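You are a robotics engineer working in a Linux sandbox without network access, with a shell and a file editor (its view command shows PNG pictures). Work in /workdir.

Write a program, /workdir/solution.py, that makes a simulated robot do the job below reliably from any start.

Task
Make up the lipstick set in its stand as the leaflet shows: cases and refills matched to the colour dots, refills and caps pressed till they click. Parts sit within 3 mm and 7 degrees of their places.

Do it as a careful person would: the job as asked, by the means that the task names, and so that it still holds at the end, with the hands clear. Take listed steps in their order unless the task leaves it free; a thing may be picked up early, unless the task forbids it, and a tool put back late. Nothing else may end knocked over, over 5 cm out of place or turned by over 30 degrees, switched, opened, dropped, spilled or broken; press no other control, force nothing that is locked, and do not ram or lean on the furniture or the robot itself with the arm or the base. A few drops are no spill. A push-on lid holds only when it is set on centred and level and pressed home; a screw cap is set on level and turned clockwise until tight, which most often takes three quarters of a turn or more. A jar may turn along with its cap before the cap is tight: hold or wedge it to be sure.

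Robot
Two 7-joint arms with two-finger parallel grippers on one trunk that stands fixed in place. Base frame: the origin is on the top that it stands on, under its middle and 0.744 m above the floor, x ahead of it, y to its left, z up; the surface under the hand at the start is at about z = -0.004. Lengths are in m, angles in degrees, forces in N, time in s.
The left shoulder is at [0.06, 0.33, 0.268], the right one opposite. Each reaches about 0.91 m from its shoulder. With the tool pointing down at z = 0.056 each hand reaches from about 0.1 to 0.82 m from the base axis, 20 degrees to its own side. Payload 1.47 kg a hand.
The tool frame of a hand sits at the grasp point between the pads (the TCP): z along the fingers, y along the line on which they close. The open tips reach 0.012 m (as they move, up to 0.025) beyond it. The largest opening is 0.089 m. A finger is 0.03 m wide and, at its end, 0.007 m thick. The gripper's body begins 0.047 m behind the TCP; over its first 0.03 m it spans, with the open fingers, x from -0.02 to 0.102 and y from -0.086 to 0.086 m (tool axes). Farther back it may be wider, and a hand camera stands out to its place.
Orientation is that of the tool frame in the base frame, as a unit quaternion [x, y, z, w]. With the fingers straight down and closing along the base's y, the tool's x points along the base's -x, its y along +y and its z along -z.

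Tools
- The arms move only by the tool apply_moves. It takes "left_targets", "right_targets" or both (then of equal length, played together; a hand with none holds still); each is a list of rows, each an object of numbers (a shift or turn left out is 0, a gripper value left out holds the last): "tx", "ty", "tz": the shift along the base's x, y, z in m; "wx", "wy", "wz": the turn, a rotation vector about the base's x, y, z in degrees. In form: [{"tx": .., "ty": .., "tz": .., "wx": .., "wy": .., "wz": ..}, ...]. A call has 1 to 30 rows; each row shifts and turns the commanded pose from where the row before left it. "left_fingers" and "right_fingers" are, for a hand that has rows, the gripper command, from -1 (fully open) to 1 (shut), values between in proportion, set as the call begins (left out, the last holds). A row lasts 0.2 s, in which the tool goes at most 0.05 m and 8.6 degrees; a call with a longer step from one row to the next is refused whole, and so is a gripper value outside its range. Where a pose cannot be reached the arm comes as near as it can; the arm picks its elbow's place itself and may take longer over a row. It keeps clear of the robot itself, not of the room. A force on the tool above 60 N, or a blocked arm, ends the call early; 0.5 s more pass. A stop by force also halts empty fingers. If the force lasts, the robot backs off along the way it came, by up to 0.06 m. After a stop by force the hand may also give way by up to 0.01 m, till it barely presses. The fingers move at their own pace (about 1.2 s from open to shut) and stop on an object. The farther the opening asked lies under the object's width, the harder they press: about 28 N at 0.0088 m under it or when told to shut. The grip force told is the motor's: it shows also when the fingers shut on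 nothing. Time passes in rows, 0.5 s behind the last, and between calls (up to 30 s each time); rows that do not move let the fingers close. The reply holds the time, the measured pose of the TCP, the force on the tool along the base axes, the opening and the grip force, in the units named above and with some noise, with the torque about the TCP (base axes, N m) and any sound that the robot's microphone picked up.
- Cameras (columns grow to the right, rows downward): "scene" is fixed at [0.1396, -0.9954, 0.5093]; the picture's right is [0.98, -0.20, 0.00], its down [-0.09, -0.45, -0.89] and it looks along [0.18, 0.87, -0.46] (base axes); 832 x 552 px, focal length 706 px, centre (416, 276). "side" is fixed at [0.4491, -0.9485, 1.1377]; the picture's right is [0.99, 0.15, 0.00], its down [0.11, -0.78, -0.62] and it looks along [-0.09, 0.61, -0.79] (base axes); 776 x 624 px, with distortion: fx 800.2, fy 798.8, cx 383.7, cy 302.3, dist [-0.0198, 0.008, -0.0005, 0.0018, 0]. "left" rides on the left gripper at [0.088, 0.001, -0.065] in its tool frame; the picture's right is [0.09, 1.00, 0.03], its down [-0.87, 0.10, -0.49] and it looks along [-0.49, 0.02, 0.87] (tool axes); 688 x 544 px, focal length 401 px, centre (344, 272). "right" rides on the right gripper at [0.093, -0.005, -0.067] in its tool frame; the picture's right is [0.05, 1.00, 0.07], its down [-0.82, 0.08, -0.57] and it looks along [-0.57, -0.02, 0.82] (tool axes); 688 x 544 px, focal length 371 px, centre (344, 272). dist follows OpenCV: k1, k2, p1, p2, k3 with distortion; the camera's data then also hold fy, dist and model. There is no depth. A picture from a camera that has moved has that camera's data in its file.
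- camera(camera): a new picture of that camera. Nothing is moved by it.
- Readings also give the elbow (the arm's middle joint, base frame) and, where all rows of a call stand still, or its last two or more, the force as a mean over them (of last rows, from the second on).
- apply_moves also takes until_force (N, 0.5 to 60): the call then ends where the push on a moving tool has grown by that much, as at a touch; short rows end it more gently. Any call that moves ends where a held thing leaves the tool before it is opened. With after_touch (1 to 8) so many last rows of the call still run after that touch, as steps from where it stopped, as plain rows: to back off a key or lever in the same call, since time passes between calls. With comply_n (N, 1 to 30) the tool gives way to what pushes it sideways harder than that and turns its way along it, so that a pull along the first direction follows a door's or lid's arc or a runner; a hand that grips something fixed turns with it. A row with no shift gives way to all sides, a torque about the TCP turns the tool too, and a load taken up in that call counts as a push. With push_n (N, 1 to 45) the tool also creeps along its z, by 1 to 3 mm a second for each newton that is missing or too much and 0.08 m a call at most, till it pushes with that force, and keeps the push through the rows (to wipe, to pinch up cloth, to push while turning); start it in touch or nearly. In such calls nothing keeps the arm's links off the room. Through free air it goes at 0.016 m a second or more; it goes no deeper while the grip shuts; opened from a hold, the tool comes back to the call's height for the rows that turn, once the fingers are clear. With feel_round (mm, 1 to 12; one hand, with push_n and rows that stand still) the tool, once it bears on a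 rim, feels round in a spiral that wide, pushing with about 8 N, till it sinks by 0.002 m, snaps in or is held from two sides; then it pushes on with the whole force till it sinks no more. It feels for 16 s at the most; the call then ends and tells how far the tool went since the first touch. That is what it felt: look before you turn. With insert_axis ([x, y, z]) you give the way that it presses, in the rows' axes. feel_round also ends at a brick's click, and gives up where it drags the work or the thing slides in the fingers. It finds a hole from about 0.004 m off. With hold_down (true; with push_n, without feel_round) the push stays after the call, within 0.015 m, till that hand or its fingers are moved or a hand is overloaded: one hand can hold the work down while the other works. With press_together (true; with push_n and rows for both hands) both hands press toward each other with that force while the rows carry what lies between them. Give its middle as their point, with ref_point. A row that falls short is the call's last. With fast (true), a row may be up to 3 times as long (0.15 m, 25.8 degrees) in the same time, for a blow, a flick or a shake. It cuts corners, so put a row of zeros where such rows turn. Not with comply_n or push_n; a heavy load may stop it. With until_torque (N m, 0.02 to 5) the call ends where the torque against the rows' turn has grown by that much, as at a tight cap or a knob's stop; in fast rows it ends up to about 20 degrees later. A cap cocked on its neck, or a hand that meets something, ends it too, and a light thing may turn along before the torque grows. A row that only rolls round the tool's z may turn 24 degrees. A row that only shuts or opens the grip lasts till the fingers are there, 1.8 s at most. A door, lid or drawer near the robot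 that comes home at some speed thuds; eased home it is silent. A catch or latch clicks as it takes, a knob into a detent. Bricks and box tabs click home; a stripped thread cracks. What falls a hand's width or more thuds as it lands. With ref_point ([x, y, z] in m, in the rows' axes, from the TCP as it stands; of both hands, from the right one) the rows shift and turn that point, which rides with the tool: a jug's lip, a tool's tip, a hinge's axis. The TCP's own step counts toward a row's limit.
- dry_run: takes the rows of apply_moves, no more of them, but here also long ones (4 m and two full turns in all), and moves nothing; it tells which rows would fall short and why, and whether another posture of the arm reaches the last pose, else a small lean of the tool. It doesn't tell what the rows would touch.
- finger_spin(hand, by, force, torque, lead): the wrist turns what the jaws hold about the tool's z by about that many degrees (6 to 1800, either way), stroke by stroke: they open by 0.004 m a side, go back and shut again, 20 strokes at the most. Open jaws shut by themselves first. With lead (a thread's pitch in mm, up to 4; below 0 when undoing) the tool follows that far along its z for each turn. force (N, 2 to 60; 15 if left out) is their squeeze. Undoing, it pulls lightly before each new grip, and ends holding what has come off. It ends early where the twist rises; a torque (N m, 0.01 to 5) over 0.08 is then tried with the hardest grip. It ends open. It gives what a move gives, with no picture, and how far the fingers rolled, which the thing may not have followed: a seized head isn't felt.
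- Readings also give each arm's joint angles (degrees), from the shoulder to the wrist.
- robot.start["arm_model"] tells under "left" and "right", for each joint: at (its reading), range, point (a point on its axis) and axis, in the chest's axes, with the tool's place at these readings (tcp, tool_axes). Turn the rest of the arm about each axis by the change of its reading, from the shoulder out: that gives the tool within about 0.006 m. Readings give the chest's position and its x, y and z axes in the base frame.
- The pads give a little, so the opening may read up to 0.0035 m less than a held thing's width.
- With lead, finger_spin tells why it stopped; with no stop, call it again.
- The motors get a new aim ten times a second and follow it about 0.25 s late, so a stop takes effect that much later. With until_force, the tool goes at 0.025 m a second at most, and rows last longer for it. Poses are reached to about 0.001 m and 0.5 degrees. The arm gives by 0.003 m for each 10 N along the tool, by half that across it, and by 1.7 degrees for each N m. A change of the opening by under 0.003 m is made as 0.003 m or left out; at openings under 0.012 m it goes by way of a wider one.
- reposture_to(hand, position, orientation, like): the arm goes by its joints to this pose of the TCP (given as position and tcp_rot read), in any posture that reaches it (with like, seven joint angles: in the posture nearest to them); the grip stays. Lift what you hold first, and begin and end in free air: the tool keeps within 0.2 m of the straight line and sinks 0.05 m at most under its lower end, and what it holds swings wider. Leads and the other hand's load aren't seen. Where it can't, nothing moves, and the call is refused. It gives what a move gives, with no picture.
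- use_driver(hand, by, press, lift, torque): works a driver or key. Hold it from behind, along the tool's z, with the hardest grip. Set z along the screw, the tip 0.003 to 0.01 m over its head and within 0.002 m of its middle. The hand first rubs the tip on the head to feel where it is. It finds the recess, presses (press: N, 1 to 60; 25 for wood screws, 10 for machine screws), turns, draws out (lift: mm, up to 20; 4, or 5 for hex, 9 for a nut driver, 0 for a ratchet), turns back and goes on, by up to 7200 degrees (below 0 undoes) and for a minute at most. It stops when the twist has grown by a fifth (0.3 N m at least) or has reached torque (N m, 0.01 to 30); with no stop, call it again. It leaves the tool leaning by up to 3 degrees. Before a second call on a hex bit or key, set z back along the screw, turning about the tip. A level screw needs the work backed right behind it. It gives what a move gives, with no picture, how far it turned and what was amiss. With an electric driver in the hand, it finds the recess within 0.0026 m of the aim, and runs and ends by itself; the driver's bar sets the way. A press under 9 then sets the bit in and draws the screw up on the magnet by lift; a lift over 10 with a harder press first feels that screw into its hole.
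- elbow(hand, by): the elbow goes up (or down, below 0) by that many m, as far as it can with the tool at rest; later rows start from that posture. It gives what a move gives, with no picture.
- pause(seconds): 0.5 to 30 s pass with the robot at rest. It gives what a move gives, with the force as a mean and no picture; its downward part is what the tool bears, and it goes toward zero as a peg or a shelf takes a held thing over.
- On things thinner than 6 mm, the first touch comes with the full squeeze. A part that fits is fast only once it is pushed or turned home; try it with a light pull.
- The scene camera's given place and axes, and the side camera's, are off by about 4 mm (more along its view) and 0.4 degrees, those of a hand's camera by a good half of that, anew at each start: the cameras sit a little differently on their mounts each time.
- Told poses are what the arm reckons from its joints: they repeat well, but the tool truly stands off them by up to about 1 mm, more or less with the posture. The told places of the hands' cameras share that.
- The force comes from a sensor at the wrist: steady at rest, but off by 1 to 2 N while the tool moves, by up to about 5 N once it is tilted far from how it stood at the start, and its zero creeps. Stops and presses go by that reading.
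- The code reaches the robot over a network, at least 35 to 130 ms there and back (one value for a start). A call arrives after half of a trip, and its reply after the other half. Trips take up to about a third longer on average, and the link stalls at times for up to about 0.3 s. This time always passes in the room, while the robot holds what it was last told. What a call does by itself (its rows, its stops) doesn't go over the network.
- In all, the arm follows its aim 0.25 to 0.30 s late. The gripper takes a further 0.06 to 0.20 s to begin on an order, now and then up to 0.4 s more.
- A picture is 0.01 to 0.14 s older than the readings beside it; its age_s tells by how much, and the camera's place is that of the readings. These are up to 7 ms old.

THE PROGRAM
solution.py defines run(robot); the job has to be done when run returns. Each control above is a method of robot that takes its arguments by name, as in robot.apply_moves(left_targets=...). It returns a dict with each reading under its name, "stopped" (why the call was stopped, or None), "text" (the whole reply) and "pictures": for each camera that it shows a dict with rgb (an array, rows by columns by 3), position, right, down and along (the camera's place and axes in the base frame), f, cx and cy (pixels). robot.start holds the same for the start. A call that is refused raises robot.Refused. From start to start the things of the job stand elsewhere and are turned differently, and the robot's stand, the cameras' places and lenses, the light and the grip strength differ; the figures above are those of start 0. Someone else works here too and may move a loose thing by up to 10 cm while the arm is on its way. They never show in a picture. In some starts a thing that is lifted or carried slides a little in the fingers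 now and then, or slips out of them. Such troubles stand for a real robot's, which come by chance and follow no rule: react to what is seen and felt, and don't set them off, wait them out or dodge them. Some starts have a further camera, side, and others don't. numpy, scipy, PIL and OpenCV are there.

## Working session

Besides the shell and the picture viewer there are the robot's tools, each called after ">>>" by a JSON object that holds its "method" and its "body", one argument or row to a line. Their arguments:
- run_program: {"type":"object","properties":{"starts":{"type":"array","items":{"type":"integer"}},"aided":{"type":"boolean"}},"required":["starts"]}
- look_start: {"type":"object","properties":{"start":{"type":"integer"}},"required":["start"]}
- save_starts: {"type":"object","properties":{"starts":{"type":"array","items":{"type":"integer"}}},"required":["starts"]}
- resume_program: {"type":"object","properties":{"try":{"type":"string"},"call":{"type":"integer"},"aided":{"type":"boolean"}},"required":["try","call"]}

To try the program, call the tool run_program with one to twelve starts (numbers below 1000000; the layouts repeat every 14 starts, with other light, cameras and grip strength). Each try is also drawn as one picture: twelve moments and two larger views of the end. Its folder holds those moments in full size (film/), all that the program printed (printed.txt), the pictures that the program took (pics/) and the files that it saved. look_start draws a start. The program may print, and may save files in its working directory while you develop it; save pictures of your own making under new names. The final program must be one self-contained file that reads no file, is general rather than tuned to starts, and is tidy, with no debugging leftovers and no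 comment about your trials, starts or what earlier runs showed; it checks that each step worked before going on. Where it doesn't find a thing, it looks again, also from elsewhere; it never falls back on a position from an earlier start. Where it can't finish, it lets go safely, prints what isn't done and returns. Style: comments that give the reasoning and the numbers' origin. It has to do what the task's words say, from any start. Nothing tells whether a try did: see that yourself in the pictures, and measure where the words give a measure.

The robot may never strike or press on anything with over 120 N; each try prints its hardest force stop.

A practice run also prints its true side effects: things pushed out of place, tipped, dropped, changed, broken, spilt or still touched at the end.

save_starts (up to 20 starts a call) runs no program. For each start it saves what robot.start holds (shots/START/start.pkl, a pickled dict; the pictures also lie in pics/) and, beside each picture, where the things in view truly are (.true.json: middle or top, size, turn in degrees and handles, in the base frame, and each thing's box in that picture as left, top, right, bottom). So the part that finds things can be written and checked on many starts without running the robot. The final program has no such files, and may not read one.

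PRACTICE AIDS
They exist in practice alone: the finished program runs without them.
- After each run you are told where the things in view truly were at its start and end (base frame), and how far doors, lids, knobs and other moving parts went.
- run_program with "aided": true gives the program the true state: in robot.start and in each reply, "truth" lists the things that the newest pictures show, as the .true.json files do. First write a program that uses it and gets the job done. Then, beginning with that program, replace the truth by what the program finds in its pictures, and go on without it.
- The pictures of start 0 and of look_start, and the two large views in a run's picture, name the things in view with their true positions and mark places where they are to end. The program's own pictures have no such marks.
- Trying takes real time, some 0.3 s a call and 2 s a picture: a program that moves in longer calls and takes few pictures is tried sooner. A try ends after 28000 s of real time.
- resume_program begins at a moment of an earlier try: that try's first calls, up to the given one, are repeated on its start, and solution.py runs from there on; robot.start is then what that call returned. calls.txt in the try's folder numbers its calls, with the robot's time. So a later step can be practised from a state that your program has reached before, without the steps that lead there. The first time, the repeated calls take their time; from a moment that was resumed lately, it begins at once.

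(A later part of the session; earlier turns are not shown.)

```bash
cd /workdir && cat src/i_job.py
```

```text
# --------------------------------------------------------------------------- the job

HARDEST_PRESS = 50.                 # N; push fits are said to need up to about 42
CATCH = .0013                       # a part rests so far over its seat till its catch gives
PATIENCE = 14                       # setbacks with one kind of part before the job is given up


class Job:
    def __init__(self, robot):
        self.room, readings = Room(), dict(robot.start)
        self.arms = [Arm(robot, hand, readings, self.room) for hand in HANDS]
        self.arms[0].other, self.arms[1].other = self.arms[::-1]
        self.eyes = Eyes(robot, self.arms, self.room)
        self.troubles = Counter()       # setbacks by part, and misfits by cap and socket
        self.search_from = WORK_AREA
        self.part = self.socket = None  # what is being put in now, and where
        self.strikes = 0                # setbacks since it was picked up
        self.picked_with = None         # the tool's orientation then
        self.owed = None                # a step that has to come before any other

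    def open_sockets(self, kind):
        """Where a part of this kind can go next."""
        if kind is BRUSH:
            return [4] * ((BRUSH, 4) not in self.room.seated)
        return [socket for socket in range(4)
                if sum(place[1] == socket for place in self.room.seated) == KINDS.index(kind)]

    def choose(self, kind):
        """The next part and its socket. There is one part of each colour, which settles close calls."""
        sockets = self.open_sockets(kind)
        parts = self.eyes.gather(kind, len(sockets), self.search_from)
        if not parts:
            raise Setback(f'no {kind.name} is to be seen')
        pairs = list(zip(parts, sockets))
        if kind in (CASE, REFILL):
            tints, colours = np.array([part.tint for part in parts]), self.room.colours[sockets]
            unlike = cdist(tints, colours) ** 2 + cdist(unit(tints), unit(colours)) ** 2
            pairs = [(parts[i], sockets[j]) for i, j in zip(*linear_sum_assignment(unlike))]
        return min(pairs, key=lambda pair: (self.troubles[pair[0]], length(pair[0].middle - self.room.stand.foot)))

    # ---- taking

    def reach(self, part):
        """Bring an open hand over a loose part; give the arm and its way down."""
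        for grasps_of, play in itertools.product((ready_grasps, makeshift_grasps), (.016, .008)):
            if found := self.enter_with(self.arms, part, part.width + play, grasps_of(part)):
                return found
        self.eyes.confirm(part)
        if part in self.room.loose and not upright(part):
            self.roll_free(part)
        raise Setback(f'there is no room to grasp the {part.kind.name}')

    def enter_with(self, arms, part, opening, options):
        """Bring the arm that suits best to the beginning of an option; give it and its way, or None."""
        plans = []
        for arm in arms:
            ways = Space(self.room, arm.hand, opening, without=[part.foot]).ways(arm.q, options)
            plans += [(way.cost, arm, itertools.chain([way], ways)) for way in itertools.islice(ways, 1)]
        # After a setback chance has a say, so that the same thing isn't tried over and over.
        for _, arm, ways in sorted(plans, key=lambda plan: plan[0] + self.troubles[part] * RANDOM.random()):
            arm.set_opening(opening)
            with suppress(Setback):
                return arm, arm.enter(ways)
        return None

    def roll_free(self, part):
        """Roll a part away from what it has come to lie against."""
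        if found := self.enter_with(self.arms, part, 0, strokes(self.room, part)):
            arm, way = found
            _, (start, R), (end, _) = way.poses
            with arm.reaching():
                if arm.approach(start, R):
                    arm.touch_down(start[2] - .016)
                    arm.shift(end - start, step=.002, push_n=3)

    def take(self, part):
        """Pick a loose part up, after a last look from just over it, and give the arm that has it."""
        planned = replace(part)
        arm, way = self.reach(part)
        if part not in self.eyes.scan(self.eyes.picture(arm)):
            self.eyes.confirm(part)
            if part not in self.room.loose:
                raise Setback(f'the {part.kind.name} is gone from its place')
            arm.enter([way])
        if not part.is_near(planned):
            raise Setback(f'the {part.kind.name} is not where it was seen before')
        spin = swing_onto(planned.axis, part.axis)
        (over, R), (p, _) = [(part.middle + spin @ (at - planned.middle), spin @ facing) for at, facing in way.poses]
        arm.move(over, R)
        with arm.reaching(unit(over - p)):
            if not arm.approach(p, R):
                if length(arm.p - p) > .003:
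                    raise Setback(f'the fingers met something on the way to the {part.kind.name}')
                arm.shift(.001 * Z)     # that was the table
            arm.grip(part)
            self.room.loose.remove(part)
            self.picked_with, self.strikes = arm.R, 0
        return arm

    def put_down(self, arm):
        """Set the part down in the open, from where any grasp can be had."""
        room, opening = self.room, arm.load.width + .012
        R = pose_for(arm.load, WORK_AREA, Z, Y)[1] if by_head(arm.load) else self.picked_with
        way = arm.enter(Space(room, arm.hand, opening).ways(arm.q, resting_places(room, arm.load, arm.p, R)))
        with arm.reaching():
            arm.approach(*way.poses[-1])
            room.loose.append(at_rest(arm.carried, room.level))
            arm.release(opening)

    def hand_over(self, giver):
        """Pass a part to the other hand, which takes it by the head. Tells whether there was room for that."""
        taker, opening = giver.other, giver.load.width + .02

        def receiving(q=None):
            p, R = (giver.p, giver.R) if q is None else tool_pose(giver.hand, q)
            hand = giver.spheres(q)[:-len(giver.load.spheres())]
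            return Space(self.room, taker.hand, opening, hand).ways(taker.q, receptions(giver.load.moved(p, R), R))

        fingers = placed(hand_spheres(opening), *receptions(giver.load, np.eye(3))[0][1][-1])
        if gaps_to(fingers[fingers[:, 3] < .008], hand_spheres(giver.opening)).min() < .003:
            return False
        taker.set_opening(opening)
        space = Space(self.room, giver.hand, giver.opening, load=giver.load)
        ways = space.ways(giver.q, offerings(self.room, giver.load, giver.hand), each=1)
        pairs = ((way, reply) for way in itertools.islice(ways, self.strikes, 300, 3)
                 for reply in itertools.islice(receiving(way.postures[0]), 1))
        giver.enter(way for way, _ in sorted(itertools.islice(pairs, 16), key=lambda pair: pair[0].cost + pair[1].cost))
        (back, R), (p, _) = taker.enter(receiving(), other_stays=True).poses
        planned = giver.carried
        giver.load = fit_held([self.eyes.picture(arm) for arm in self.arms], giver.load, giver.p, giver.R)
        if not giver.carried.is_near(planned):
            raise Setback(f'the {planned.kind.name} has shifted in the fingers')
        shift = giver.carried.middle - planned.middle
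        part, p = planned.moved(shift, np.eye(3)), p + shift
        taker.move(back + shift, R)
        with taker.reaching(part.axis):
            if not taker.approach(p, R):
                raise Setback('the hands touched as one was to pass a part to the other')
            taker.grip(part)
            giver.release(opening)
        return True

    # ---- putting in

    def insert(self, arm, socket):
        """Lower the held part into its place and let go.

        The caps look alike, but not every case has a catch for every cap. One that finds
        none sinks right down to the case's shoulder; it is kept, to be tried on the next.
        """
        room, kind, opening = self.room, arm.load.kind, arm.load.width + .010
        space = Space(room, arm.hand, opening, without=[room.stand.over_socket(socket)])
        options = insertions(room.stand, arm.load, socket)
        way = arm.enter(space.ways(arm.q, with_detour(options, room.stand.cap_to_top) if kind is CAP else options))
        (over, planned), home = way.poses[0], self.eyes.take_aim(arm, socket).home(kind, socket)
        arm.other.give_way(arm.spheres(way.postures, guard=0), gap=.005)
        p, R = pose_for(arm.load, home.foot, Z, planned[:, 1])
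        if length((p - over)[:2]) > .012 or length(rotation_between(planned, R)) > 6 * DEG:
            raise Setback(f'the {kind.name} has shifted against the stand')
        over, arm.clicked = np.r_[p[:2], over[2]], False
        if kind is CAP:
            p = self.feel_height(arm, over, p, R)
        arm.move(over, R)
        with arm.reaching():
            if not self.sink(arm, p, R):
                raise Setback(f'the {kind.name} does not go into its place')
            # Each time that a case is tried again, it takes less to give it a chance.
            caught = arm.clicked or arm.p[2] - p[2] > CATCH * (.8 - .3 * self.troubles[self.part, socket])
            if kind is CAP and not caught and self.draw_off(arm, socket):
                self.troubles[self.part, socket] += 1
                return
            arm.release(opening)
            room.seated.append((kind, socket))
            if kind in (REFILL, CAP) and not arm.clicked:
                # The robot counts an arm as blocked once it has given by 36 mm, as an outstretched one would.
                too_soft = kind is CAP and give(arm.hand, arm.q)[2] * HARDEST_PRESS > .036
                self.owed = partial(self.press_home, arm.other if too_soft else arm, kind, socket)

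    def feel_height(self, arm, over, p, R):
        """Correct the height of a cap's seat, which no camera tells finely enough, by touching the stand with it."""
        top = p + self.room.stand.cap_to_top
        arm.move(np.r_[top[:2], over[2]], R)
        with arm.reaching():
            if arm.approach(top + .008 * Z, R):
                arm.touch_down(top[2] - .011)
            error = arm.p[2] - top[2]
        if abs(error) > .006:
            raise Setback('the cap does not touch the stand where it should')
        return p + error * Z

    def sink(self, arm, p, R):
        """Go down till the part bears, and tell whether it is in.

        If it bears on the rim, it is lifted and tried at the next point of a spiral, some
        1.3 mm from its neighbours: sliding it on the rim would tilt it and drag the stand.
        """
        kind = arm.load.kind
        clear = ((kind.mouth - kind.seat) * self.room.scale + .005) * Z
        for k in (0, *range(2, 20)):
            if not arm.approach(p + .0008 * np.sqrt(k) * heading(2.4 * k) + clear, R):
                return False
            if self.lower(arm, p[2], .006 if kind in (REFILL, CAP) else .0035):
                return arm.p[2] > p[2] - .0035      # beside its case, a refill would go 6 mm too deep
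            arm.shift((p + clear - arm.p) * Z, step=.005)
        return False

    @staticmethod
    def lower(arm, height, leeway):
        """Tell whether the tool gets down to about this height. A first stop may be a chamfer that guides the part."""
        for _ in range(2):
            arm.touch_down(height - .009)
            if arm.p[2] < height + leeway:
                return True
        return False

    def draw_off(self, arm, socket):
        """Pull lightly at the held part and tell whether it comes off its case; if not, both are set back.

        A case is so light that mere friction lifts it. So the part is swayed on its way up,
        and a picture must show the case at home before it can have left its 15 mm deep socket,
        and again when the part is clear of it.
        """
        (p, R), share = (arm.p, arm.R), np.linspace(0, 1, 29)

        def leaves_case(rise):
            path = (np.outer(np.minimum(1.4 * share, 1), rise * Z)
                    + sway * np.sin(7 * np.pi * share)[:, None] * heading(np.pi * (share + 2 * RANDOM.random())))
            arm.play([arm.rows(step)[0] for step in np.diff(path, axis=0)])
            return self.eyes.case_at_home(arm, socket)

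        for sway in (.0018, .001, .0026, .0018):
            arm.move(p + .004 * Z, R, step=.003, until_force=TOUCH)
            if leaves_case(.0095) and leaves_case(.007):
                return True
            arm.move(np.r_[p[:2], arm.p[2]], R)
            if not self.lower(arm, p[2], .004):
                self.sink(arm, p, R)
        return False

    def press(self, arm, most_slide):
        """Push down ever harder till it clicks or the part slides in the fingers.

        A pushing arm bends outward, which would drag the stand; each step allows for that.
        """
        (p, R), yielding = (arm.p, arm.R), give(arm.hand, arm.q)
        sent = np.zeros(6)
        with suppress(Stopped):     # then the robot takes the push back by itself
            for _ in range(25):
                step = -yielding * np.clip(HARDEST_PRESS + 1 - arm.force[2], 1, 4)
                step += .5 * np.r_[(p - arm.p) * [1, 1, 0], rotation_between(arm.R, R)]
                sent += step
                arm.shift(step[:3], step[3:], step=.002)
                if arm.clicked or arm.force[2] > HARDEST_PRESS or p[2] - arm.p[2] > most_slide:
                    break
            back = np.r_[(arm.p[2] - p[2]) * Z, 0, 0, 0] - sent
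            arm.shift(back[:3], back[3:], step=.005)

    def hover(self, first, part, socket, opening, hold=None):
        """Bring this hand, or else the other, over a part in its place; give the arm, the part as it sees it, and the tool's turn."""
        options = insertions(self.room.stand, held_by_head(part, hold), socket)
        for arm in (first, first.other):
            if found := self.enter_with([arm], part, opening, options):
                return arm, self.eyes.locate_stand(self.eyes.picture(arm)).home(part.kind, socket), found[1].poses[0][1]
        raise Setback(f'no hand gets to the {part.kind.name} in the stand')

    def press_home(self, arm, kind, socket):
        """Press a part that has settled in its place till it clicks.

        A cap is pressed on its top with the shut fingertips. A refill is gripped by its
        barrel, to spare the lipstick; if the pads slide, they are set on its collar.
        """
        part = self.room.stand.home(kind, socket)
        opening, holds = (0, [part.height]) if kind is CAP else (part.width + .010, [None, part.firm + .002])
        arm, part, R = self.hover(arm, part, socket, opening, holds[0])
        arm.clicked = False
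        with arm.reaching():
            for hold in holds:
                p, _ = pose_for(held_by_head(part, hold), part.foot + CATCH * Z, Z, R[:, 1])
                if kind is CAP:
                    if arm.approach(p + .006 * Z, R):
                        arm.touch_down(p[2] - .007)
                    there = abs(arm.p[2] - p[2]) < .004
                elif there := arm.approach(p, R):
                    arm.set_opening(0)
                    there = abs(arm.opening - part.width) < .003
                if there:
                    self.press(arm, .004)
                arm.set_opening(opening)
                if arm.clicked or not there:
                    break
        self.owed = None
        if not arm.clicked:
            self.room.seated.remove((kind, socket))
            self.troubles[self.part, socket] += 1
            self.owed = partial(self.retrieve, arm, kind, socket)
            raise Setback(f'the {kind.name} did not click' if there else f'the {kind.name} is not felt in its place')

    def retrieve(self, arm, kind, socket):
        """Feel for a part that may be in its place without being home, and take it out to begin anew."""
        part = self.room.stand.home(kind, socket)
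        opening = part.width + .012
        arm, part, R = self.hover(arm, part, socket, opening)
        self.owed, self.search_from = None, part.foot
        with arm.reaching():
            if not arm.approach(pose_for(held_by_head(part), part.foot + CATCH * Z, Z, R[:, 1])[0], R):
                raise Setback(f'something lies by the place of the {kind.name}')
            arm.grip(part)
            if kind in (REFILL, CAP) and not self.draw_off(arm, socket):
                print(f'The {kind.name} holds against a light pull, though no click was heard.')
                arm.release(opening)
                self.room.seated.append((kind, socket))

    # ---- the whole

    def deliver(self, arm, socket):
        """Bring a held part one stage nearer to its place."""
        if self.strikes >= 3:
            self.put_down(arm)
            self.eyes.scan(self.eyes.look_at(self.room.stand.over_socket(socket), .28, (25, 40)))
        elif by_head(arm.load):
            self.insert(arm, socket)
        elif not self.hand_over(arm):
            self.put_down(arm)

    def step(self, kind):
        arm = next((arm for arm in self.arms if arm.load), None)
        if self.owed:
            self.owed()
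        elif not arm:
            self.part, self.socket = self.choose(kind)
            self.search_from = self.part.middle
            self.take(self.part)
        else:
            if kind is CAP:
                self.socket = min(self.open_sockets(CAP), key=lambda socket: self.troubles[self.part, socket])
            self.deliver(arm, self.socket)

    def note_slip(self, arm, lost):
        """A part that slips right over its place may have dropped in; else it is looked for below."""
        self.search_from = lost.middle * [1, 1, 0]
        if self.room.stand and length((lost.foot - self.room.stand.over_socket(self.socket))[:2]) < .012:
            self.owed = partial(self.retrieve, arm, lost.kind, self.socket)

    def persist(self, step, is_done):
        """Repeat a step till something is done. Each try begins from what is known by then."""
        setbacks = 0
        while not is_done():
            try:
                if not self.room.stand:
                    for picture in self.eyes.find_blocks(WORK_AREA):
                        Surfaces(picture, self.room).update()
                step()
            except Setback as setback:
                print(f'Setback: {setback}.')
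                setbacks, self.strikes = setbacks + 1, self.strikes + 1
                self.troubles[self.part] += 1
                if isinstance(setback, Slipped):
                    self.note_slip(setback.arm, setback.part)
                if setbacks > PATIENCE:
                    raise

    def take_stock(self):
        """Find every part before any is moved: the hands have to keep clear of them all."""
        unsought = list(KINDS)

        def seek():
            self.eyes.gather(unsought[0], 1 if unsought[0] is BRUSH else 4, WORK_AREA)
            unsought.pop(0)

        self.eyes.find_room()
        self.persist(seek, lambda: not unsought)

    def work(self):
        for kind in KINDS:
            self.persist(partial(self.step, kind), lambda: not self.open_sockets(kind) and not self.owed)

    def leave(self):
        """Set down whatever is still held, and take the hands well clear of everything."""
        for arm in self.arms * 2:       # the second round is for what failed in the first
            try:
                if arm.load:
                    self.put_down(arm)
                if self.room.stand:
                    places = [self.room.stand.foot] + [part.middle for part in self.room.parts()]
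                    arm.give_way(with_radii(np.array(places), np.array([.1])))
            except Setback as setback:
                print(f'Setback: {setback}.')

    def report(self):
        places = [(kind, socket) for kind in KINDS for socket in ([4] if kind is BRUSH else range(4))]
        undone = [f'{kind.name} in place {socket + 1}' for kind, socket in places
                  if (kind, socket) not in self.room.seated or self.owed and self.owed.args[1:] == (kind, socket)]
        print(f'Not done: {", ".join(undone)}.' if undone else 'The set is complete.')


def run(robot):
    job = Job(robot)
    try:
        job.take_stock()
        job.work()
    except Exception as error:      # whatever it is, the hands must still let go
        print(f'The job is given up: {error}.')
    job.leave()
    job.report()
```

```bash
cd /workdir && cat tr.py && python tr.py 043_start6 0 200 leaflet | cut -c1-200 | head -20
```

```text
# truth changes over a run
from lg import *
log=load(sys.argv[1]); a,b=int(sys.argv[2]),int(sys.argv[3]); pat=sys.argv[4] if len(sys.argv)>4 else ''
import re
seen=[]
for e in log:
    T=e['r'].get('truth') if e['r'].get('pictures') else None
    if not T: continue
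    new=[t for t in T if re.search(pat,t['name']) and all(t['name']!=o['name'] or np.linalg.norm(np.subtract(t['centre'],o['centre']))>.002 for o in seen)]
    seen+=new
    if a<=e['n']<=b and new: print(e['n'],'; '.join(f"{t['name'].replace('lipstick ','')} {(np.array(t['centre'])*1000).round().astype(int)} t{t.get('tilt')}" for t in new))
```

```bash
cd /workdir && cat src/e_picture.py src/f1_stand.py
```

```text
# --------------------------------------------------------------------------- pictures

class Picture:
    """A camera picture with its projection.

    Colours are kept as logarithms, so that exposure and colour cast are mere offsets.
    """

    def __init__(self, shot, correction=0., white=None):
        self.white = white
        self.rgb = np.asarray(shot['rgb'], np.float32)
        self.origin = np.asarray(shot['position'], float) + correction
        self.axes = np.array([shot['right'], shot['down'], shot['along']], float)
        self.f, self.centre = shot['f'], np.array([shot['cx'], shot['cy']]) - 0.5
        # The 8 grey levels added keep the grain in black areas from looking like colour.
        self.log = np.log(cv2.GaussianBlur(self.rgb, (0, 0), 0.9) + 8)
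        self.tint = -np.diff(self.log, axis=2)      # red over green, green over blue
        self.cover = np.full(self.rgb.shape[:2], FAR, np.float32)   # distance of known bodies

    hidden = property(lambda self: self.cover < FAR)

    def project(self, points):
        local = (points - self.origin) @ self.axes.T
        return self.centre + self.f * local[..., :2] / np.maximum(local[..., 2:], 1e-3)

    def rays(self, pixels):
        local = (np.asarray(pixels, float) - self.centre) / self.f
        return unit(local @ self.axes[:2] + self.axes[2])

    def on_level(self, pixels, z):
        rays = self.rays(pixels)
        return self.origin + rays * (z - self.origin[2]) / np.minimum(rays[..., 2:], -1e-3)

    def read(self, image, pixels, outside=0):
        """Interpolated values of an image of this picture's size."""
        flat = np.clip(pixels, -9, 9999).reshape(-1, 2).astype(np.float32)
        count = len(flat)
        rows = np.resize(flat, (count // 512 + 1, 512, 2))     # remap takes no very long rows
        values = cv2.remap(image, rows, None, cv2.INTER_LINEAR, borderValue=(outside,) * 4)
        return values.reshape((-1,) + image.shape[2:])[:count].reshape(pixels.shape[:-1] + image.shape[2:])

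    def at(self, image, points):
        return self.read(image, self.project(points))

    def shows(self, points, pixels=None):
        """Whether points are in the picture with no known body in front of them."""
        return self.read(self.cover, (self.project(points) if pixels is None else pixels).round()) > length(points - self.origin)

    def region(self, corners):
        """The pixels covered by the convex body with these corners."""
        mask = np.zeros(self.cover.shape, np.uint8)
        corners = corners[(corners - self.origin) @ self.axes[2] > .01]
        if len(corners) > 2:
            cv2.fillConvexPoly(mask, cv2.convexHull(np.clip(self.project(corners), -2e4, 2e4).round().astype(np.int32)), 1)
        return mask.view(bool)

    def hide(self, corners, distance=0.):
        region = self.region(corners)
        self.cover[region] = np.minimum(self.cover[region], distance)

    def hide_spheres(self, spheres):
        ring = np.linspace(0, 2 * np.pi, 12, endpoint=False)[:, None]
        for centre, radius in zip(spheres[:, :3], spheres[:, 3]):
            ray = centre - self.origin
            if ray @ self.axes[2] > .3 * length(ray) > .4 * radius:
                a = unit(np.cross(ray, self.axes[0]))
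                b = unit(np.cross(ray, a))
                self.hide(centre + (1.1 * radius + .001) * (np.cos(ring) * a + np.sin(ring) * b), length(ray) - radius)

    def without(self, parts):
        """A copy in which these parts hide what is behind them too."""
        other = copy.copy(self)
        other.cover = self.cover.copy()
        for part in parts:
            other.hide_spheres(part.spheres())
        return other

    def step_across(self, points, outward, reach=2.5):
        """Colour just inside an edge less that just outside, and where that can be seen."""
        pixels = self.project(points)
        step = reach * unit(self.project(points + 1e-4 * outward) - pixels)
        change = self.read(self.log, pixels - step) - self.read(self.log, pixels + step)
        return change, self.shows(points, pixels - step) & self.shows(points, pixels + step)


def find_camera_error(picture, p, R, opening):
    """How far a hand camera sits from its told place, by where it sees its own black pads."""
    x, y, z = .0149, opening / 2 + .0003, tip_reach(opening)
    # Edges (from, to, outward) that stand against the background, short of the rounded corners.
    edges = [((.012, y, z), (-.012, y, z), -Y), ((-x, y, z - .004), (-x, y, z - .030), -Y),
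             ((x, y + .002, z), (x, y + .005, z), Z), ((x, y + .0074, z - .003), (x, y + .0074, z - .011), Y)]
    points = np.vstack([np.linspace(a, b, 12) * m for a, b, _ in edges for m in MIRROR.values()])
    outward = np.vstack([np.tile(out, (12, 1)) * m for _, _, out in edges for m in MIRROR.values()])
    along = np.vstack([np.tile(np.subtract(b, a), (12, 1)) * m for a, b, _ in edges for m in MIRROR.values()])
    square = unit(np.cross(along, points - (picture.origin - p) @ R))
    square *= np.sign((square * outward).sum(1, keepdims=True))

    def score(errors):
        world = p + (points - errors[:, None]) @ R.T
        return sum(np.tanh(-picture.step_across(world, square @ R.T, reach)[0].mean(-1)).mean(-1)
                   for reach in (1, 2, 4, 8, 16))

    return climb(score, np.zeros(3), np.full(3, .003))[0]


# --------------------------------------------------------------------------- the room

def find_table(pictures, easel):
    """The table's far and left edge, from the long straight edges that the pictures agree on.

    The far one lies behind the leaflet, the left one beyond the left arm's foot.
    """
    offsets = np.arange(-1.0, 1.0, .005)
    best = None
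    for yaw in np.arange(-24, 24.1, 1.5) * DEG:
        total, edges = 0, []
        for axis, span in enumerate((np.arange(-.7, .7, .02), np.arange(-.05, .7, .012))):
            normal, along = turn(2, yaw).T[[axis, 1 - axis]]
            points = offsets[:, None, None] * normal + span[:, None] * along
            votes = np.zeros(len(offsets))
            for picture in pictures:
                across, seen = picture.step_across(points, normal)
                lengthwise, _ = picture.step_across(points, along)
                # A change of 0.15 counts in full: length shall win over strength.
                sharp = np.clip((length(across) - 1.5 * length(lengthwise) - .04) / .15, 0, 1)
                share = (sharp * seen).sum(1) / (seen.sum(1) + 20)
                # The cameras' errors and the unknown height spread an edge by 15 mm.
                votes += ndimage.maximum_filter1d(share, 7) + .3 * share
            opposite = np.interp(offsets - TABLE_SIZE[axis], offsets, ndimage.maximum_filter1d(votes, 9))
            least = max((easel.corners() @ normal).max() - .03, (SHOULDER * MIRROR['left']) @ normal + .05)
            votes = (votes + .5 * opposite) * (offsets > least) * (offsets < TABLE_SIZE[axis] + .03)
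            total += votes.max()
            edges.append(offsets[np.argmax(votes)])
        if best is None or total > best[0]:
            best = total, yaw, edges
    _, yaw, edges = best
    return Block(turn(2, yaw) @ (np.r_[edges, 0] - TABLE_SIZE / 2), yaw, TABLE_SIZE)


def find_easel(pictures):
    """The leaflet's place: where its outline is lighter inside than outside."""
    t = np.linspace(.03, .97, 16)[:, None]
    corners = np.array([(0, -.5, 0), (0, .5, 0), (1, .5, 1), (1, -.5, 1)]) * EASEL_SIZE
    border = np.vstack([a + t * (b - a) for a, b in zip(corners, np.roll(corners, -1, 0))])
    inward = np.repeat(unit(np.roll(corners, 1, 0) - corners), len(t), 0)
    papers = [cv2.morphologyEx(picture.log.min(2), cv2.MORPH_CLOSE, np.ones((7, 7))) for picture in pictures]

    def score(poses, reach, step=1):
        inside, outside = [(border + s * reach * inward)[::step] * poses[:, None, [3, 4, 3]] @ turn(2, -poses[:, 2])
                           + poses[:, None, :3] * [1, 1, 0] for s in (1, -1)]
        total = 0
        for picture, paper in zip(pictures, papers):
            lighter = np.clip(picture.at(paper, inside) - picture.at(paper, outside), -.3, .3)
            total += ((lighter - .05) * (picture.shows(inside) & picture.shows(outside))).sum(1)
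        return total

    poses = grid(np.arange(.29, .71, .015), np.arange(-.5, .55, .02), np.arange(-40, 41, 5) * DEG, [1.], [1.])
    pose = poses[np.argmax(score(poses, .02, 2))]
    pose, _ = climb(lambda poses: sum(score(poses, reach) for reach in (.016, .008, .004)), pose, [.015, .015, .05, .02, .04])
    # The board's plane is found to a few mm, its top and sides only to some 20 mm.
    size = EASEL_SIZE * 1.08
    return Easel(np.r_[pose[:2], 0] + heading(pose[2]) * size[0] / 2, pose[2], size)


# --------------------------------------------------------------------------- stand and holder

class Face:
    """The pale top of the stand or the holder: a rectangle with round spots (x, y, radius) in rows."""

    def __init__(self, build, size, spots):
        self.build, self.size, self.spots = build, size, np.array(spots)
        # Points on all edges, each with the direction from the dark side to the pale one.
        ring = heading(np.arange(12) * 30 * DEG)
        points = [(x, y, 0) + radius * ring for x, y, radius in spots]
        paler = [ring] * len(spots)
        for side, along, count in ((X, Y, 6), (-X, Y, 6), (Y, X, 16), (-Y, X, 16)):
            points.append((side / 2 + np.linspace(-.44, .44, count)[:, None] * along) * size)
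            paler.append(np.tile(-side, (count, 1)))
        self.points, self.paler = np.vstack(points), np.vstack(paler)

    def contrast(self, picture, poses, reach):
        """Per edge point, from -1 to 1, for poses (x, y, z of the top, turn, scale); and which are seen."""
        R = turn(2, -poses[:, 3])
        change, seen = picture.step_across(poses[:, None, :3] + poses[:, 4, None, None] * self.points @ R,
                                           self.paler @ R, reach)
        # Whatever its colour, a spot or the table is darker than the top in green or in blue.
        step = -np.minimum(change[..., 1], change[..., 2])
        return seen * step / (np.abs(step) + .2), seen

    def pose_of(self, block):
        return np.r_[block.foot + block.size[2] * Z, block.yaw, block.size[0] / self.size[0]]

    def agreement(self, picture, block, seated=()):
        """The share of the edges in view that are really there, and the share that is in view."""
        covered = picture.without(block.home(*place) for place in seated)
        contrast, seen = self.contrast(covered, self.pose_of(block)[None], 2.5)
        return (contrast > .3).sum() / max(seen.sum(), 1), seen.mean()

    def fit(self, pictures, block, doubt=.003, free_scale=False):
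        def score(poses):
            return sum(self.contrast(picture, poses, reach)[0].sum(1) for picture in pictures for reach in reaches)

        pose = self.pose_of(block)
        pixel = min(length(picture.origin - pose[:3]) / picture.f for picture in pictures)
        for spread, reaches in ((doubt, (2.5, doubt / pixel + 2)), (.001, (1.2,))):
            pose, _ = climb(score, pose, spread * np.array([1, 1, 1.5, 10, 8 * free_scale]), count=120)
        return self.build(pose[:3] - self.size[2] * pose[4] * Z, pose[3], self.size * pose[4])

    def find(self, picture, level, scale, seated=()):
        """The block, if a good share of it is in the picture: any two spots a pitch apart suggest poses."""
        top, step = level + self.size[2] * scale, .002
        span = np.arange(-.35, .35, step)
        cells = (grid(span, span, [0]) + picture.on_level(picture.centre, top)).reshape(len(span), -1, 3)
        shade = picture.at(picture.log, cells).min(-1)
        dip = cv2.GaussianBlur(cv2.morphologyEx(shade, cv2.MORPH_BLACKHAT, np.ones((15, 15))), (0, 0), 2.5)
        peaks = (dip == ndimage.maximum_filter(dip, 9)) & (dip > .1) & picture.shows(cells)
        spots = cells[peaks][np.argsort(-dip[peaks])[:150]]
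        pitch = (self.spots[1, 0] - self.spots[0, 0]) * scale
        poses = []
        for a, b in spots[np.argwhere(np.abs(cdist(spots, spots) / (2 * pitch) - 1) < .09)]:
            if length(spots - (a + b) / 2).min() < .005:
                yaw, size = np.arctan2(*(b - a)[1::-1]), scale * length(b - a) / (2 * pitch)
                poses += [np.r_[a - turn(2, yaw) @ (x, y, 0) * size, yaw, size] for x, y, _ in self.spots]
        if not poses:
            return None
        pose = poses[np.argmax(self.contrast(picture, np.array(poses), 4)[0].sum(1))]
        # What looks larger than the scale says is nearer.
        middle = picture.origin + (pose[:3] - picture.origin) * scale / pose[4]
        block = self.fit([picture], self.build(middle - self.size[2] * scale * Z, pose[3], self.size * scale))
        there, in_view = self.agreement(picture, block, seated)[0], self.agreement(picture, block)[1]
        return block if there > .85 and in_view > .4 and abs(block.foot[2] - level) < .035 else None


# On the stand the spots are the colour dots and the gold rims of the sockets.
STAND_FACE = Face(Stand, STAND_SIZE, np.r_[np.c_[DOTS[:, :2], [.007] * 4], np.c_[SOCKETS[:, :2], [.0134] * 4 + [.009]]])
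HOLDER_FACE = Face(Block, HOLDER_SIZE, np.c_[HOLES[:, :2], [.007] * 5])


def stand_white(pictures, stand):
    """The tint that one camera gives the stand's white top; overexposed pixels hardly count."""
    blank = stand.to_world(grid(SOCKETS[:4, 0] + .0215, np.linspace(-.028, .028, 9), STAND_SIZE[2:]) * stand.scale)
    weights = [p.shows(blank) * np.where(p.at(p.rgb, blank).max(-1) < 250, 1, .02) for p in pictures]
    return np.average(np.vstack([p.at(p.tint, blank) for p in pictures]), 0, np.hstack(weights) + 1e-9)


def dot_colours(pictures, stand):
    """Each dot's tint, from the picture in which the lamp's glare washes it out least."""
    dots = stand.to_world((DOTS[:, None] + .004 * heading(np.arange(8) * 45 * DEG)) * stand.scale)
    tints = np.array([(np.median(p.at(p.tint, dots), 1) - p.white) * p.shows(dots).all(1, keepdims=True) for p in pictures])
    return tints[length(tints).argmax(0), range(len(DOTS))]
```

```bash
cd /workdir && cat src/f2_parts.py
```

```text
# --------------------------------------------------------------------------- the parts

GOLD = heading(66 * DEG)[:2]    # its tint against white points this way


def bare_table(look, hidden, window):
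    """How the table would look with nothing on it: the median over a window of so many pixels."""
    small, hidden = look[4::8, 4::8], hidden[4::8, 4::8]
    reach = np.linspace(-window / 16, window / 16, 9).round().astype(int)
    padded = np.pad(np.where(hidden[..., None], np.inf, small), [(reach[-1],) * 2] * 2 + [(0, 0)], constant_values=np.inf)
    stack = np.sort([padded[i:i + len(small), j:j + small.shape[1]] for i, j in grid(reach, reach) + reach[-1]], 0)
    median = np.take_along_axis(stack, np.isfinite(stack).sum(0, keepdims=True) // 2, 0)[0]
    return cv2.resize(cv2.blur(np.where(np.isfinite(median), median, small), (3, 3)), look.shape[1::-1])


def facing_frame(picture, feet, axes):
    """For parts seen in a picture: the way to the camera, and the side and front of their cylinders."""
    view = unit(picture.origin - feet - .02 * axes)
    side = unit(np.cross(axes, view) + 1e-9)
    return view, side, np.cross(side, axes)


def outline(picture, kind, scale, feet, axes):
    """Points on the edges of a part for many poses, and the directions across those edges."""
    view, side, front = facing_frame(picture, feet, axes)
    # Rows of (side, front, height) for the points and for the edge's direction there.
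    points, along, start = [], [], 0
    arc = heading(np.linspace(20, 160, 9) * DEG)
    for end, radius, _ in kind.zones:
        sides = grid((-radius, radius), [0], np.arange(start + .001, end, .0025))
        points += [sides] + [radius * arc + height * Z for height in ((end,) if start else (0, end))]
        along += [0 * sides + Z] + [np.cross(Z, arc)] * (1 if start else 2)
        start = end
    basis = np.stack([side, front, axes], 1)
    points, along = np.vstack(points) @ basis, np.vstack(along) @ basis
    # The far half of a rim shows only on the end that is turned to the camera.
    head_on = ((axes * view).sum(1) > 0)[:, None, None]
    rim = np.where(head_on, start * Z - kind.zones[-1][1] * arc, -kind.zones[0][1] * arc)
    points = feet[:, None] + scale * np.hstack([points, rim @ basis])
    return points, np.cross(np.hstack([along, np.cross(Z, arc) @ basis]), view[:, None])


def outline_contrast(picture, kind, scale, feet, axes, reaches):
    """How clearly each of those points shows, from 0 to 1, and which are in view."""
    points, outward = outline(picture, kind, scale, feet, axes)
    contrast = 0
    for reach in reaches:
        change, seen = picture.step_across(points, outward, reach)
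        step = length(change - .5 * change.mean(-1, keepdims=True))     # shading counts half
        contrast = contrast + seen * step ** 2 / (step ** 2 + (.07 if kind is CAP else .12) ** 2) / len(reaches)
    return contrast, seen


def side_tints(picture, part, low, high):
    """The tints in view between two heights on the side of a part that faces the camera."""
    _, side, front = facing_frame(picture, part.foot, part.axis)
    ring = heading(np.linspace(65, 115, 5) * DEG)[:, :2] @ [side, front] * part.width / 2
    points = ring[:, None] + part.at(np.linspace(low, high, 8)[:, None] * part.scale)
    return picture.at(picture.tint, points)[picture.shows(points)] - picture.white


def note_tint(picture, part):
    starts = [0] + [zone[0] for zone in part.kind.zones]
    for start, (end, _, surface) in zip(starts, part.kind.zones):
        tints = side_tints(picture, part, start + .2 * (end - start), end - .3 * (end - start))
        if surface == 'colour' and len(tints) > 20:
            slant = np.arccos(abs(unit(picture.origin - part.middle) @ part.axis))
            part.tints.append((slant, np.median(tints, 0)))


def fit_held(pictures, load, p, R):
    """A part's pose between the fingers. They centre it; it can only slide and swivel between them."""
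    pivot = load.at(np.clip((Z * (tip_reach(load.width) - .008) - load.foot) @ load.axis, .008, load.firm - .008))
    usual = np.array([.0012, .0004, .0012, 2 * DEG])
    # The lipstick is cut on the slant, so only the firm length has a known outline.
    firm = replace(load.kind, zones=load.kind.zones[:-1]) if load.firm < load.height else load.kind
    # One picture alone cannot tell a shift along its line of sight.
    blind = unit(load.foot - (pictures[0].origin - p) @ R) * (len(pictures) == 1)

    def poses(values):
        swivel = turn(1, values[:, 3])
        return pivot + values[:, :3] + swivel @ (load.foot - pivot), swivel @ load.axis

    def score(values):
        feet, axes = poses(values)
        views = [outline_contrast(picture, firm, load.scale, p + feet @ R.T, axes @ R.T, (1.5, 4)) for picture in pictures]
        odd = np.log1p((values / usual) ** 2).sum(1) + ((values[:, :3] @ np.c_[Y, blind] / usual[1]) ** 2).sum(1)
        return np.mean([np.where(seen, contrast, .6).mean(1) for contrast, seen in views], 0) - .006 * odd

    tries = [climb(score, np.zeros(4), usual * [wide, 1, wide, wide], rounds=10, count=100 * wide) for wide in (1, 5)]
    (foot,), (axis,) = poses(max(tries, key=lambda fit: fit[1])[0][None])
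    return replace(load, foot=foot, axis=axis)


class Surfaces:
    """A picture of the table, each pixel rated from -1 to 1 for each surface that parts have."""

    def __init__(self, picture, room):
        self.room, self.scale = room, room.scale
        seated = [room.stand.home(*place) for place in room.seated]
        self.picture = picture = picture.without(seated)
        # These hide nothing that lies in front of them or on top, but they aren't table.
        for block in FOOT_PLATES + [room.easel]:
            picture.hide(block.corners(.002), FAR / 2)
        corners = room.stand.corners(.002)
        top = picture.on_level(np.argwhere(picture.region(corners))[:, ::-1], corners[:, 2].max() - .003)
        picture.hide(corners, length(top - picture.origin))
        self.pixel = min(length(picture.on_level(picture.centre, room.level) - picture.origin), .4) / picture.f
        tint = picture.tint - picture.white.astype(np.float32)
        look = np.dstack([tint, picture.log.mean(2)])
        on_holder = picture.region(room.holder.corners(.002) if room.holder else NO_SPHERES[:, :3]) & ~picture.hidden
        table = bare_table(look, on_holder | picture.hidden, .09 / self.pixel)
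        if on_holder.any():
            holder = np.median(look[on_holder], 0)
            table[on_holder & (length(tint - holder[:2]) < length(tint - table[..., :2]))] = holder
        wood, lighter = table[..., :2], (look - table)[..., 2]

        def off_hue(hue, least):
            """Distance to the tints of a hue that are clearly stronger than the wood's."""
            strength = np.maximum(tint @ hue, np.maximum(wood @ hue + .2, least))
            return length(tint - strength[..., None] * hue) / (.7 + strength)

        distances = {
            'table': np.hypot(length(tint - wood), .12 * lighter),
            'gold': off_hue(GOLD, .5),
            'colour': np.min([off_hue(hue, .45) for hue in unit(room.colours)], 0),
            # A cap is a milky grey that lets a little of the wood through.
            'clear': np.hypot(np.minimum(length(tint - .3 * wood + [0, .05]), length(tint - .65 * wood + [0, .04])),
                              .3 * np.minimum(lighter + .1, 0))}
        ratings = {}
        for surface, distance in distances.items():
            rest = np.min([d for name, d in distances.items() if name != surface], 0)
            ratings[surface] = np.tanh(2.5 * (rest - distance) / (rest + distance + .03)).astype(np.float32)
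        # Where the table isn't behind it, a part shows by gold and colour that aren't the stand's own.
        spots = [(room.stand.to_world(np.r_[x, y, STAND_SIZE[2]] * self.scale), radius, 0) for x, y, radius in STAND_FACE.spots]
        for foot, radius, height in spots + [(part.foot, part.width / 2, part.height) for part in seated]:
            ring = foot + (radius + .002) * heading(np.arange(12) * 30 * DEG)
            own = picture.region(np.vstack([ring, ring + height * Z]))
            ratings['gold'][own] = ratings['colour'][own] = 0
        vivid = np.maximum(ratings['gold'], ratings['colour']).clip(0)
        ratings['any'] = np.where(picture.hidden, vivid, -ratings.pop('table'))
        ratings['clear'][picture.hidden] = np.minimum(ratings['clear'][picture.hidden], .3)
        for plate in FOOT_PLATES:       # a cap is lighter than these
            if (on_plate := picture.region(plate.corners(.002)) & (picture.cover == FAR / 2)).any():
                ratings['clear'][on_plate & (look[..., 2] < np.percentile(look[on_plate, 2], 35) + .25)] = -1
        # The wrong surface of a part is still better than bare table.
        self.maps = {surface: (rating + ratings['any']) / 2 for surface, rating in ratings.items()}
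        # The brush's glossy handle takes on the wood's tint; it shows as a dark stripe.
        stripe = cv2.morphologyEx(look[..., 2], cv2.MORPH_BLACKHAT, np.ones((int(.025 / self.pixel),) * 2))
        self.maps['black'] = np.where(picture.hidden, .25, np.tanh(10 * stripe - 1.5)) - vivid

    def skin(self, kind, feet, axes):
        """For each zone and for the end in view: its surface, sample points and area in the picture."""
        view, side, front = facing_frame(self.picture, feet, axes)
        basis, head_on = np.stack([side, front, axes], 1) * self.scale, (axes * view).sum(1)
        arc, start = heading(np.arccos(np.linspace(-.8, .8, 5))), 0
        for end, radius, surface in kind.zones:
            count = int((end - start) / .003) + 1
            heights = start + (end - start) * (np.arange(count) + .5) / count
            points = (radius * arc + heights[:, None, None] * Z).reshape(-1, 3) @ basis
            yield surface, feet[:, None] + points, 2 * radius * (end - start) * np.sqrt(1 - head_on ** 2)
            start = end
        disc = np.sqrt(np.linspace(.05, .95, 12))[:, None] * heading(np.arange(12) * 2.4)
        points = np.where(head_on[:, None, None] > 0, radius * disc + end * Z, kind.zones[0][1] * disc) @ basis
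        yield 'any', feet[:, None] + points, np.pi * radius ** 2 * np.abs(head_on)

    def halo(self, kind, feet, axes):
        """Points 4 mm outside a part's outline."""
        view, side, _ = facing_frame(self.picture, feet, axes)
        radius, height = kind.zones[0][1], kind.zones[-1][0]
        sides = grid((-radius - .004, radius + .004), np.linspace(0, height, 5)) @ np.stack([side, axes], 1)
        beyond = np.cross(view, side) * (radius * np.abs((axes * view).sum(1, keepdims=True)) + .004)
        ends = [end + share * radius * side for end in (-beyond, height * axes + beyond) for share in (-.6, -.2, .2, .6)]
        return feet[:, None] + self.scale * np.hstack([sides, np.stack(ends, 1)])

    def rate(self, kind, feet, axes, edges=True):
        """For poses of a part: how well they match (1 at best), the share in view, and their rank."""
        picture, total, seen, weights, areas = self.picture, 0, 0, 0, 0
        for surface, points, area in self.skin(kind, feet, axes):
            rating, shown = picture.at(self.maps[surface], points), picture.shows(points)
            # The root lets narrow bands count too: they tell the kinds and their two ends apart.
            total += np.sqrt(area) * np.where(shown, rating, .25).mean(1)
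            seen, weights, areas = seen + area * shown.mean(1), weights + np.sqrt(area), areas + area
        halo = self.halo(kind, feet, axes)
        match = total / weights - .6 * np.where(picture.shows(halo), picture.at(self.maps['any'], halo).clip(0), .6).mean(1)
        if edges:
            contrast, _ = outline_contrast(picture, kind, self.scale, feet, axes, (1.5, .0015 / self.pixel + 1))
            match = (match + contrast.mean(1)) / 2
        # Of two that match alike, the one that explains more of the picture ranks higher.
        return match, seen / areas, match * np.sqrt(areas) * picture.f * self.pixel / .025 / length(
            feet + kind.gold * axes - picture.origin)

    def settle(self, part):
        """The part at the pose nearby that matches best, and its rating."""
        def poses(values):
            axes = turn(2, values[:, 2]) @ part.axis
            return part.middle + values * [1, 1, 0] - axes * part.height / 2, axes

        values, _ = climb(lambda v: self.rate(part.kind, *poses(v))[0], np.zeros(3), [.003, .003, 8 * DEG], rounds=8, count=64)
        feet, axes = poses(values[None])
        return (replace(part, foot=feet[0], axis=axes[0]), *np.ravel(self.rate(part.kind, feet, axes)))

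    def guesses(self, pixel):
        """The parts that could explain a patch of gold."""
        near, guesses = np.linspace(-.006, .006, 5), []
        tops = [self.room.level + block.size[2] for block in self.room.blocks()
                if block.inset(self.picture.on_level(pixel, self.room.level + block.size[2] + .01)) > -.02]
        for kind, stance, floor in itertools.product(KINDS, (1, 0, -1), [self.room.level] + tops):
            if stance and kind is BRUSH or stance < 0 and kind is REFILL:
                continue
            values = grid(near, near, [0] if stance else np.arange(0, 360, 15) * DEG)
            axes = stance * Z + (not stance) * heading(values[:, 2])
            height = {1: kind.gold, 0: kind.zones[0][1], -1: kind.zones[-1][0] - kind.gold}[stance]
            gold = self.picture.on_level(pixel, floor + height * self.scale) + values * [1, 1, 0]
            feet = gold - axes * kind.gold * self.scale
            ranks = self.rate(kind, feet, axes, edges=False)[2]
            part = Part(kind, feet[ranks.argmax()], axes[ranks.argmax()], self.scale)
            if self.room.floor_at(part.middle) == floor:
                guesses.append((ranks.max(), part))
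        best = max((rank for rank, _ in guesses), default=0)
        return [part for rank, part in guesses if rank > max(.05, best - .25)]

    def in_holes(self):
        """The parts that could be standing in the holder. The play in a hole lets the brush lean by 15 degrees."""
        leaning = turn(2, np.arange(0, 360, 15) * DEG) @ turn(1, 15 * DEG) @ Z
        for hole, (kind, axes) in itertools.product(self.room.holder.to_world(HOLES * self.scale),
                                                    ((REFILL, Z[None]), (BRUSH, Z[None]), (BRUSH, leaning))):
            feet = hole + .005 * (Z - axes)
            matches = self.rate(kind, feet, axes)[0]
            if matches.max() > .15:
                yield Part(kind, feet[matches.argmax()], axes[matches.argmax()], self.scale)

    def update(self):
        """Bring the list of loose parts up to date, and give those that this picture shows well."""
        picture, room = self.picture, self.room

        def judged(part, seen):
            ray = picture.origin - part.middle
            return seen > .8 and length(ray) < .55 and unit(ray)[2] > np.cos(58 * DEG)

        def overlap(a, b):
            return cdist(*(picture.project(part.spheres()[:, :3]) for part in (a, b))).min() < .009 / self.pixel

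        # Every part has some gold on it, so new ones are looked for there.
        gold = cv2.GaussianBlur(self.maps['gold'].clip(0), (0, 0), .004 / self.pixel)
        pixels = np.argwhere((gold == ndimage.maximum_filter(gold, int(.012 / self.pixel))) & (gold > .03))[:, ::-1]
        places = picture.on_level(pixels, room.level + .03)
        pixels = pixels[(room.table.inset(places) > .015) & picture.shows(places)]
        rivals = [part for pixel in pixels[np.argsort(-picture.read(gold, pixels))[:24]] for part in self.guesses(pixel)]
        rivals += self.in_holes() if room.holder else []
        unjudged = [part for part in room.loose if not judged(part, self.rate(part.kind, part.foot[None], part.axis[None])[1])]
        entries = []
        for part in rivals + [part for part in room.loose if part not in unjudged]:
            found, match, seen, rank = self.settle(part)
            # What was seen before, or rests as its kind is laid out, gets the benefit of the doubt.
            trust = 1.15 if part in room.loose else .78 if part.odd else 1
            entries.append((trust * rank, trust * match, seen, part, found))
        winners, shown = list(unjudged), []
        for _, match, seen, part, found in sorted(entries, key=lambda entry: -entry[0]):
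            known = part in room.loose
            if not any(overlap(found, other) for other in winners if not (known and other in room.loose)):
                winners.append(part)
                part.foot, part.axis = found.foot, found.axis
                note_tint(picture, part)
                if match > .33 if known else match > .48 and judged(part, seen):
                    shown.append(part)
        room.loose = unjudged + shown
        return shown
```

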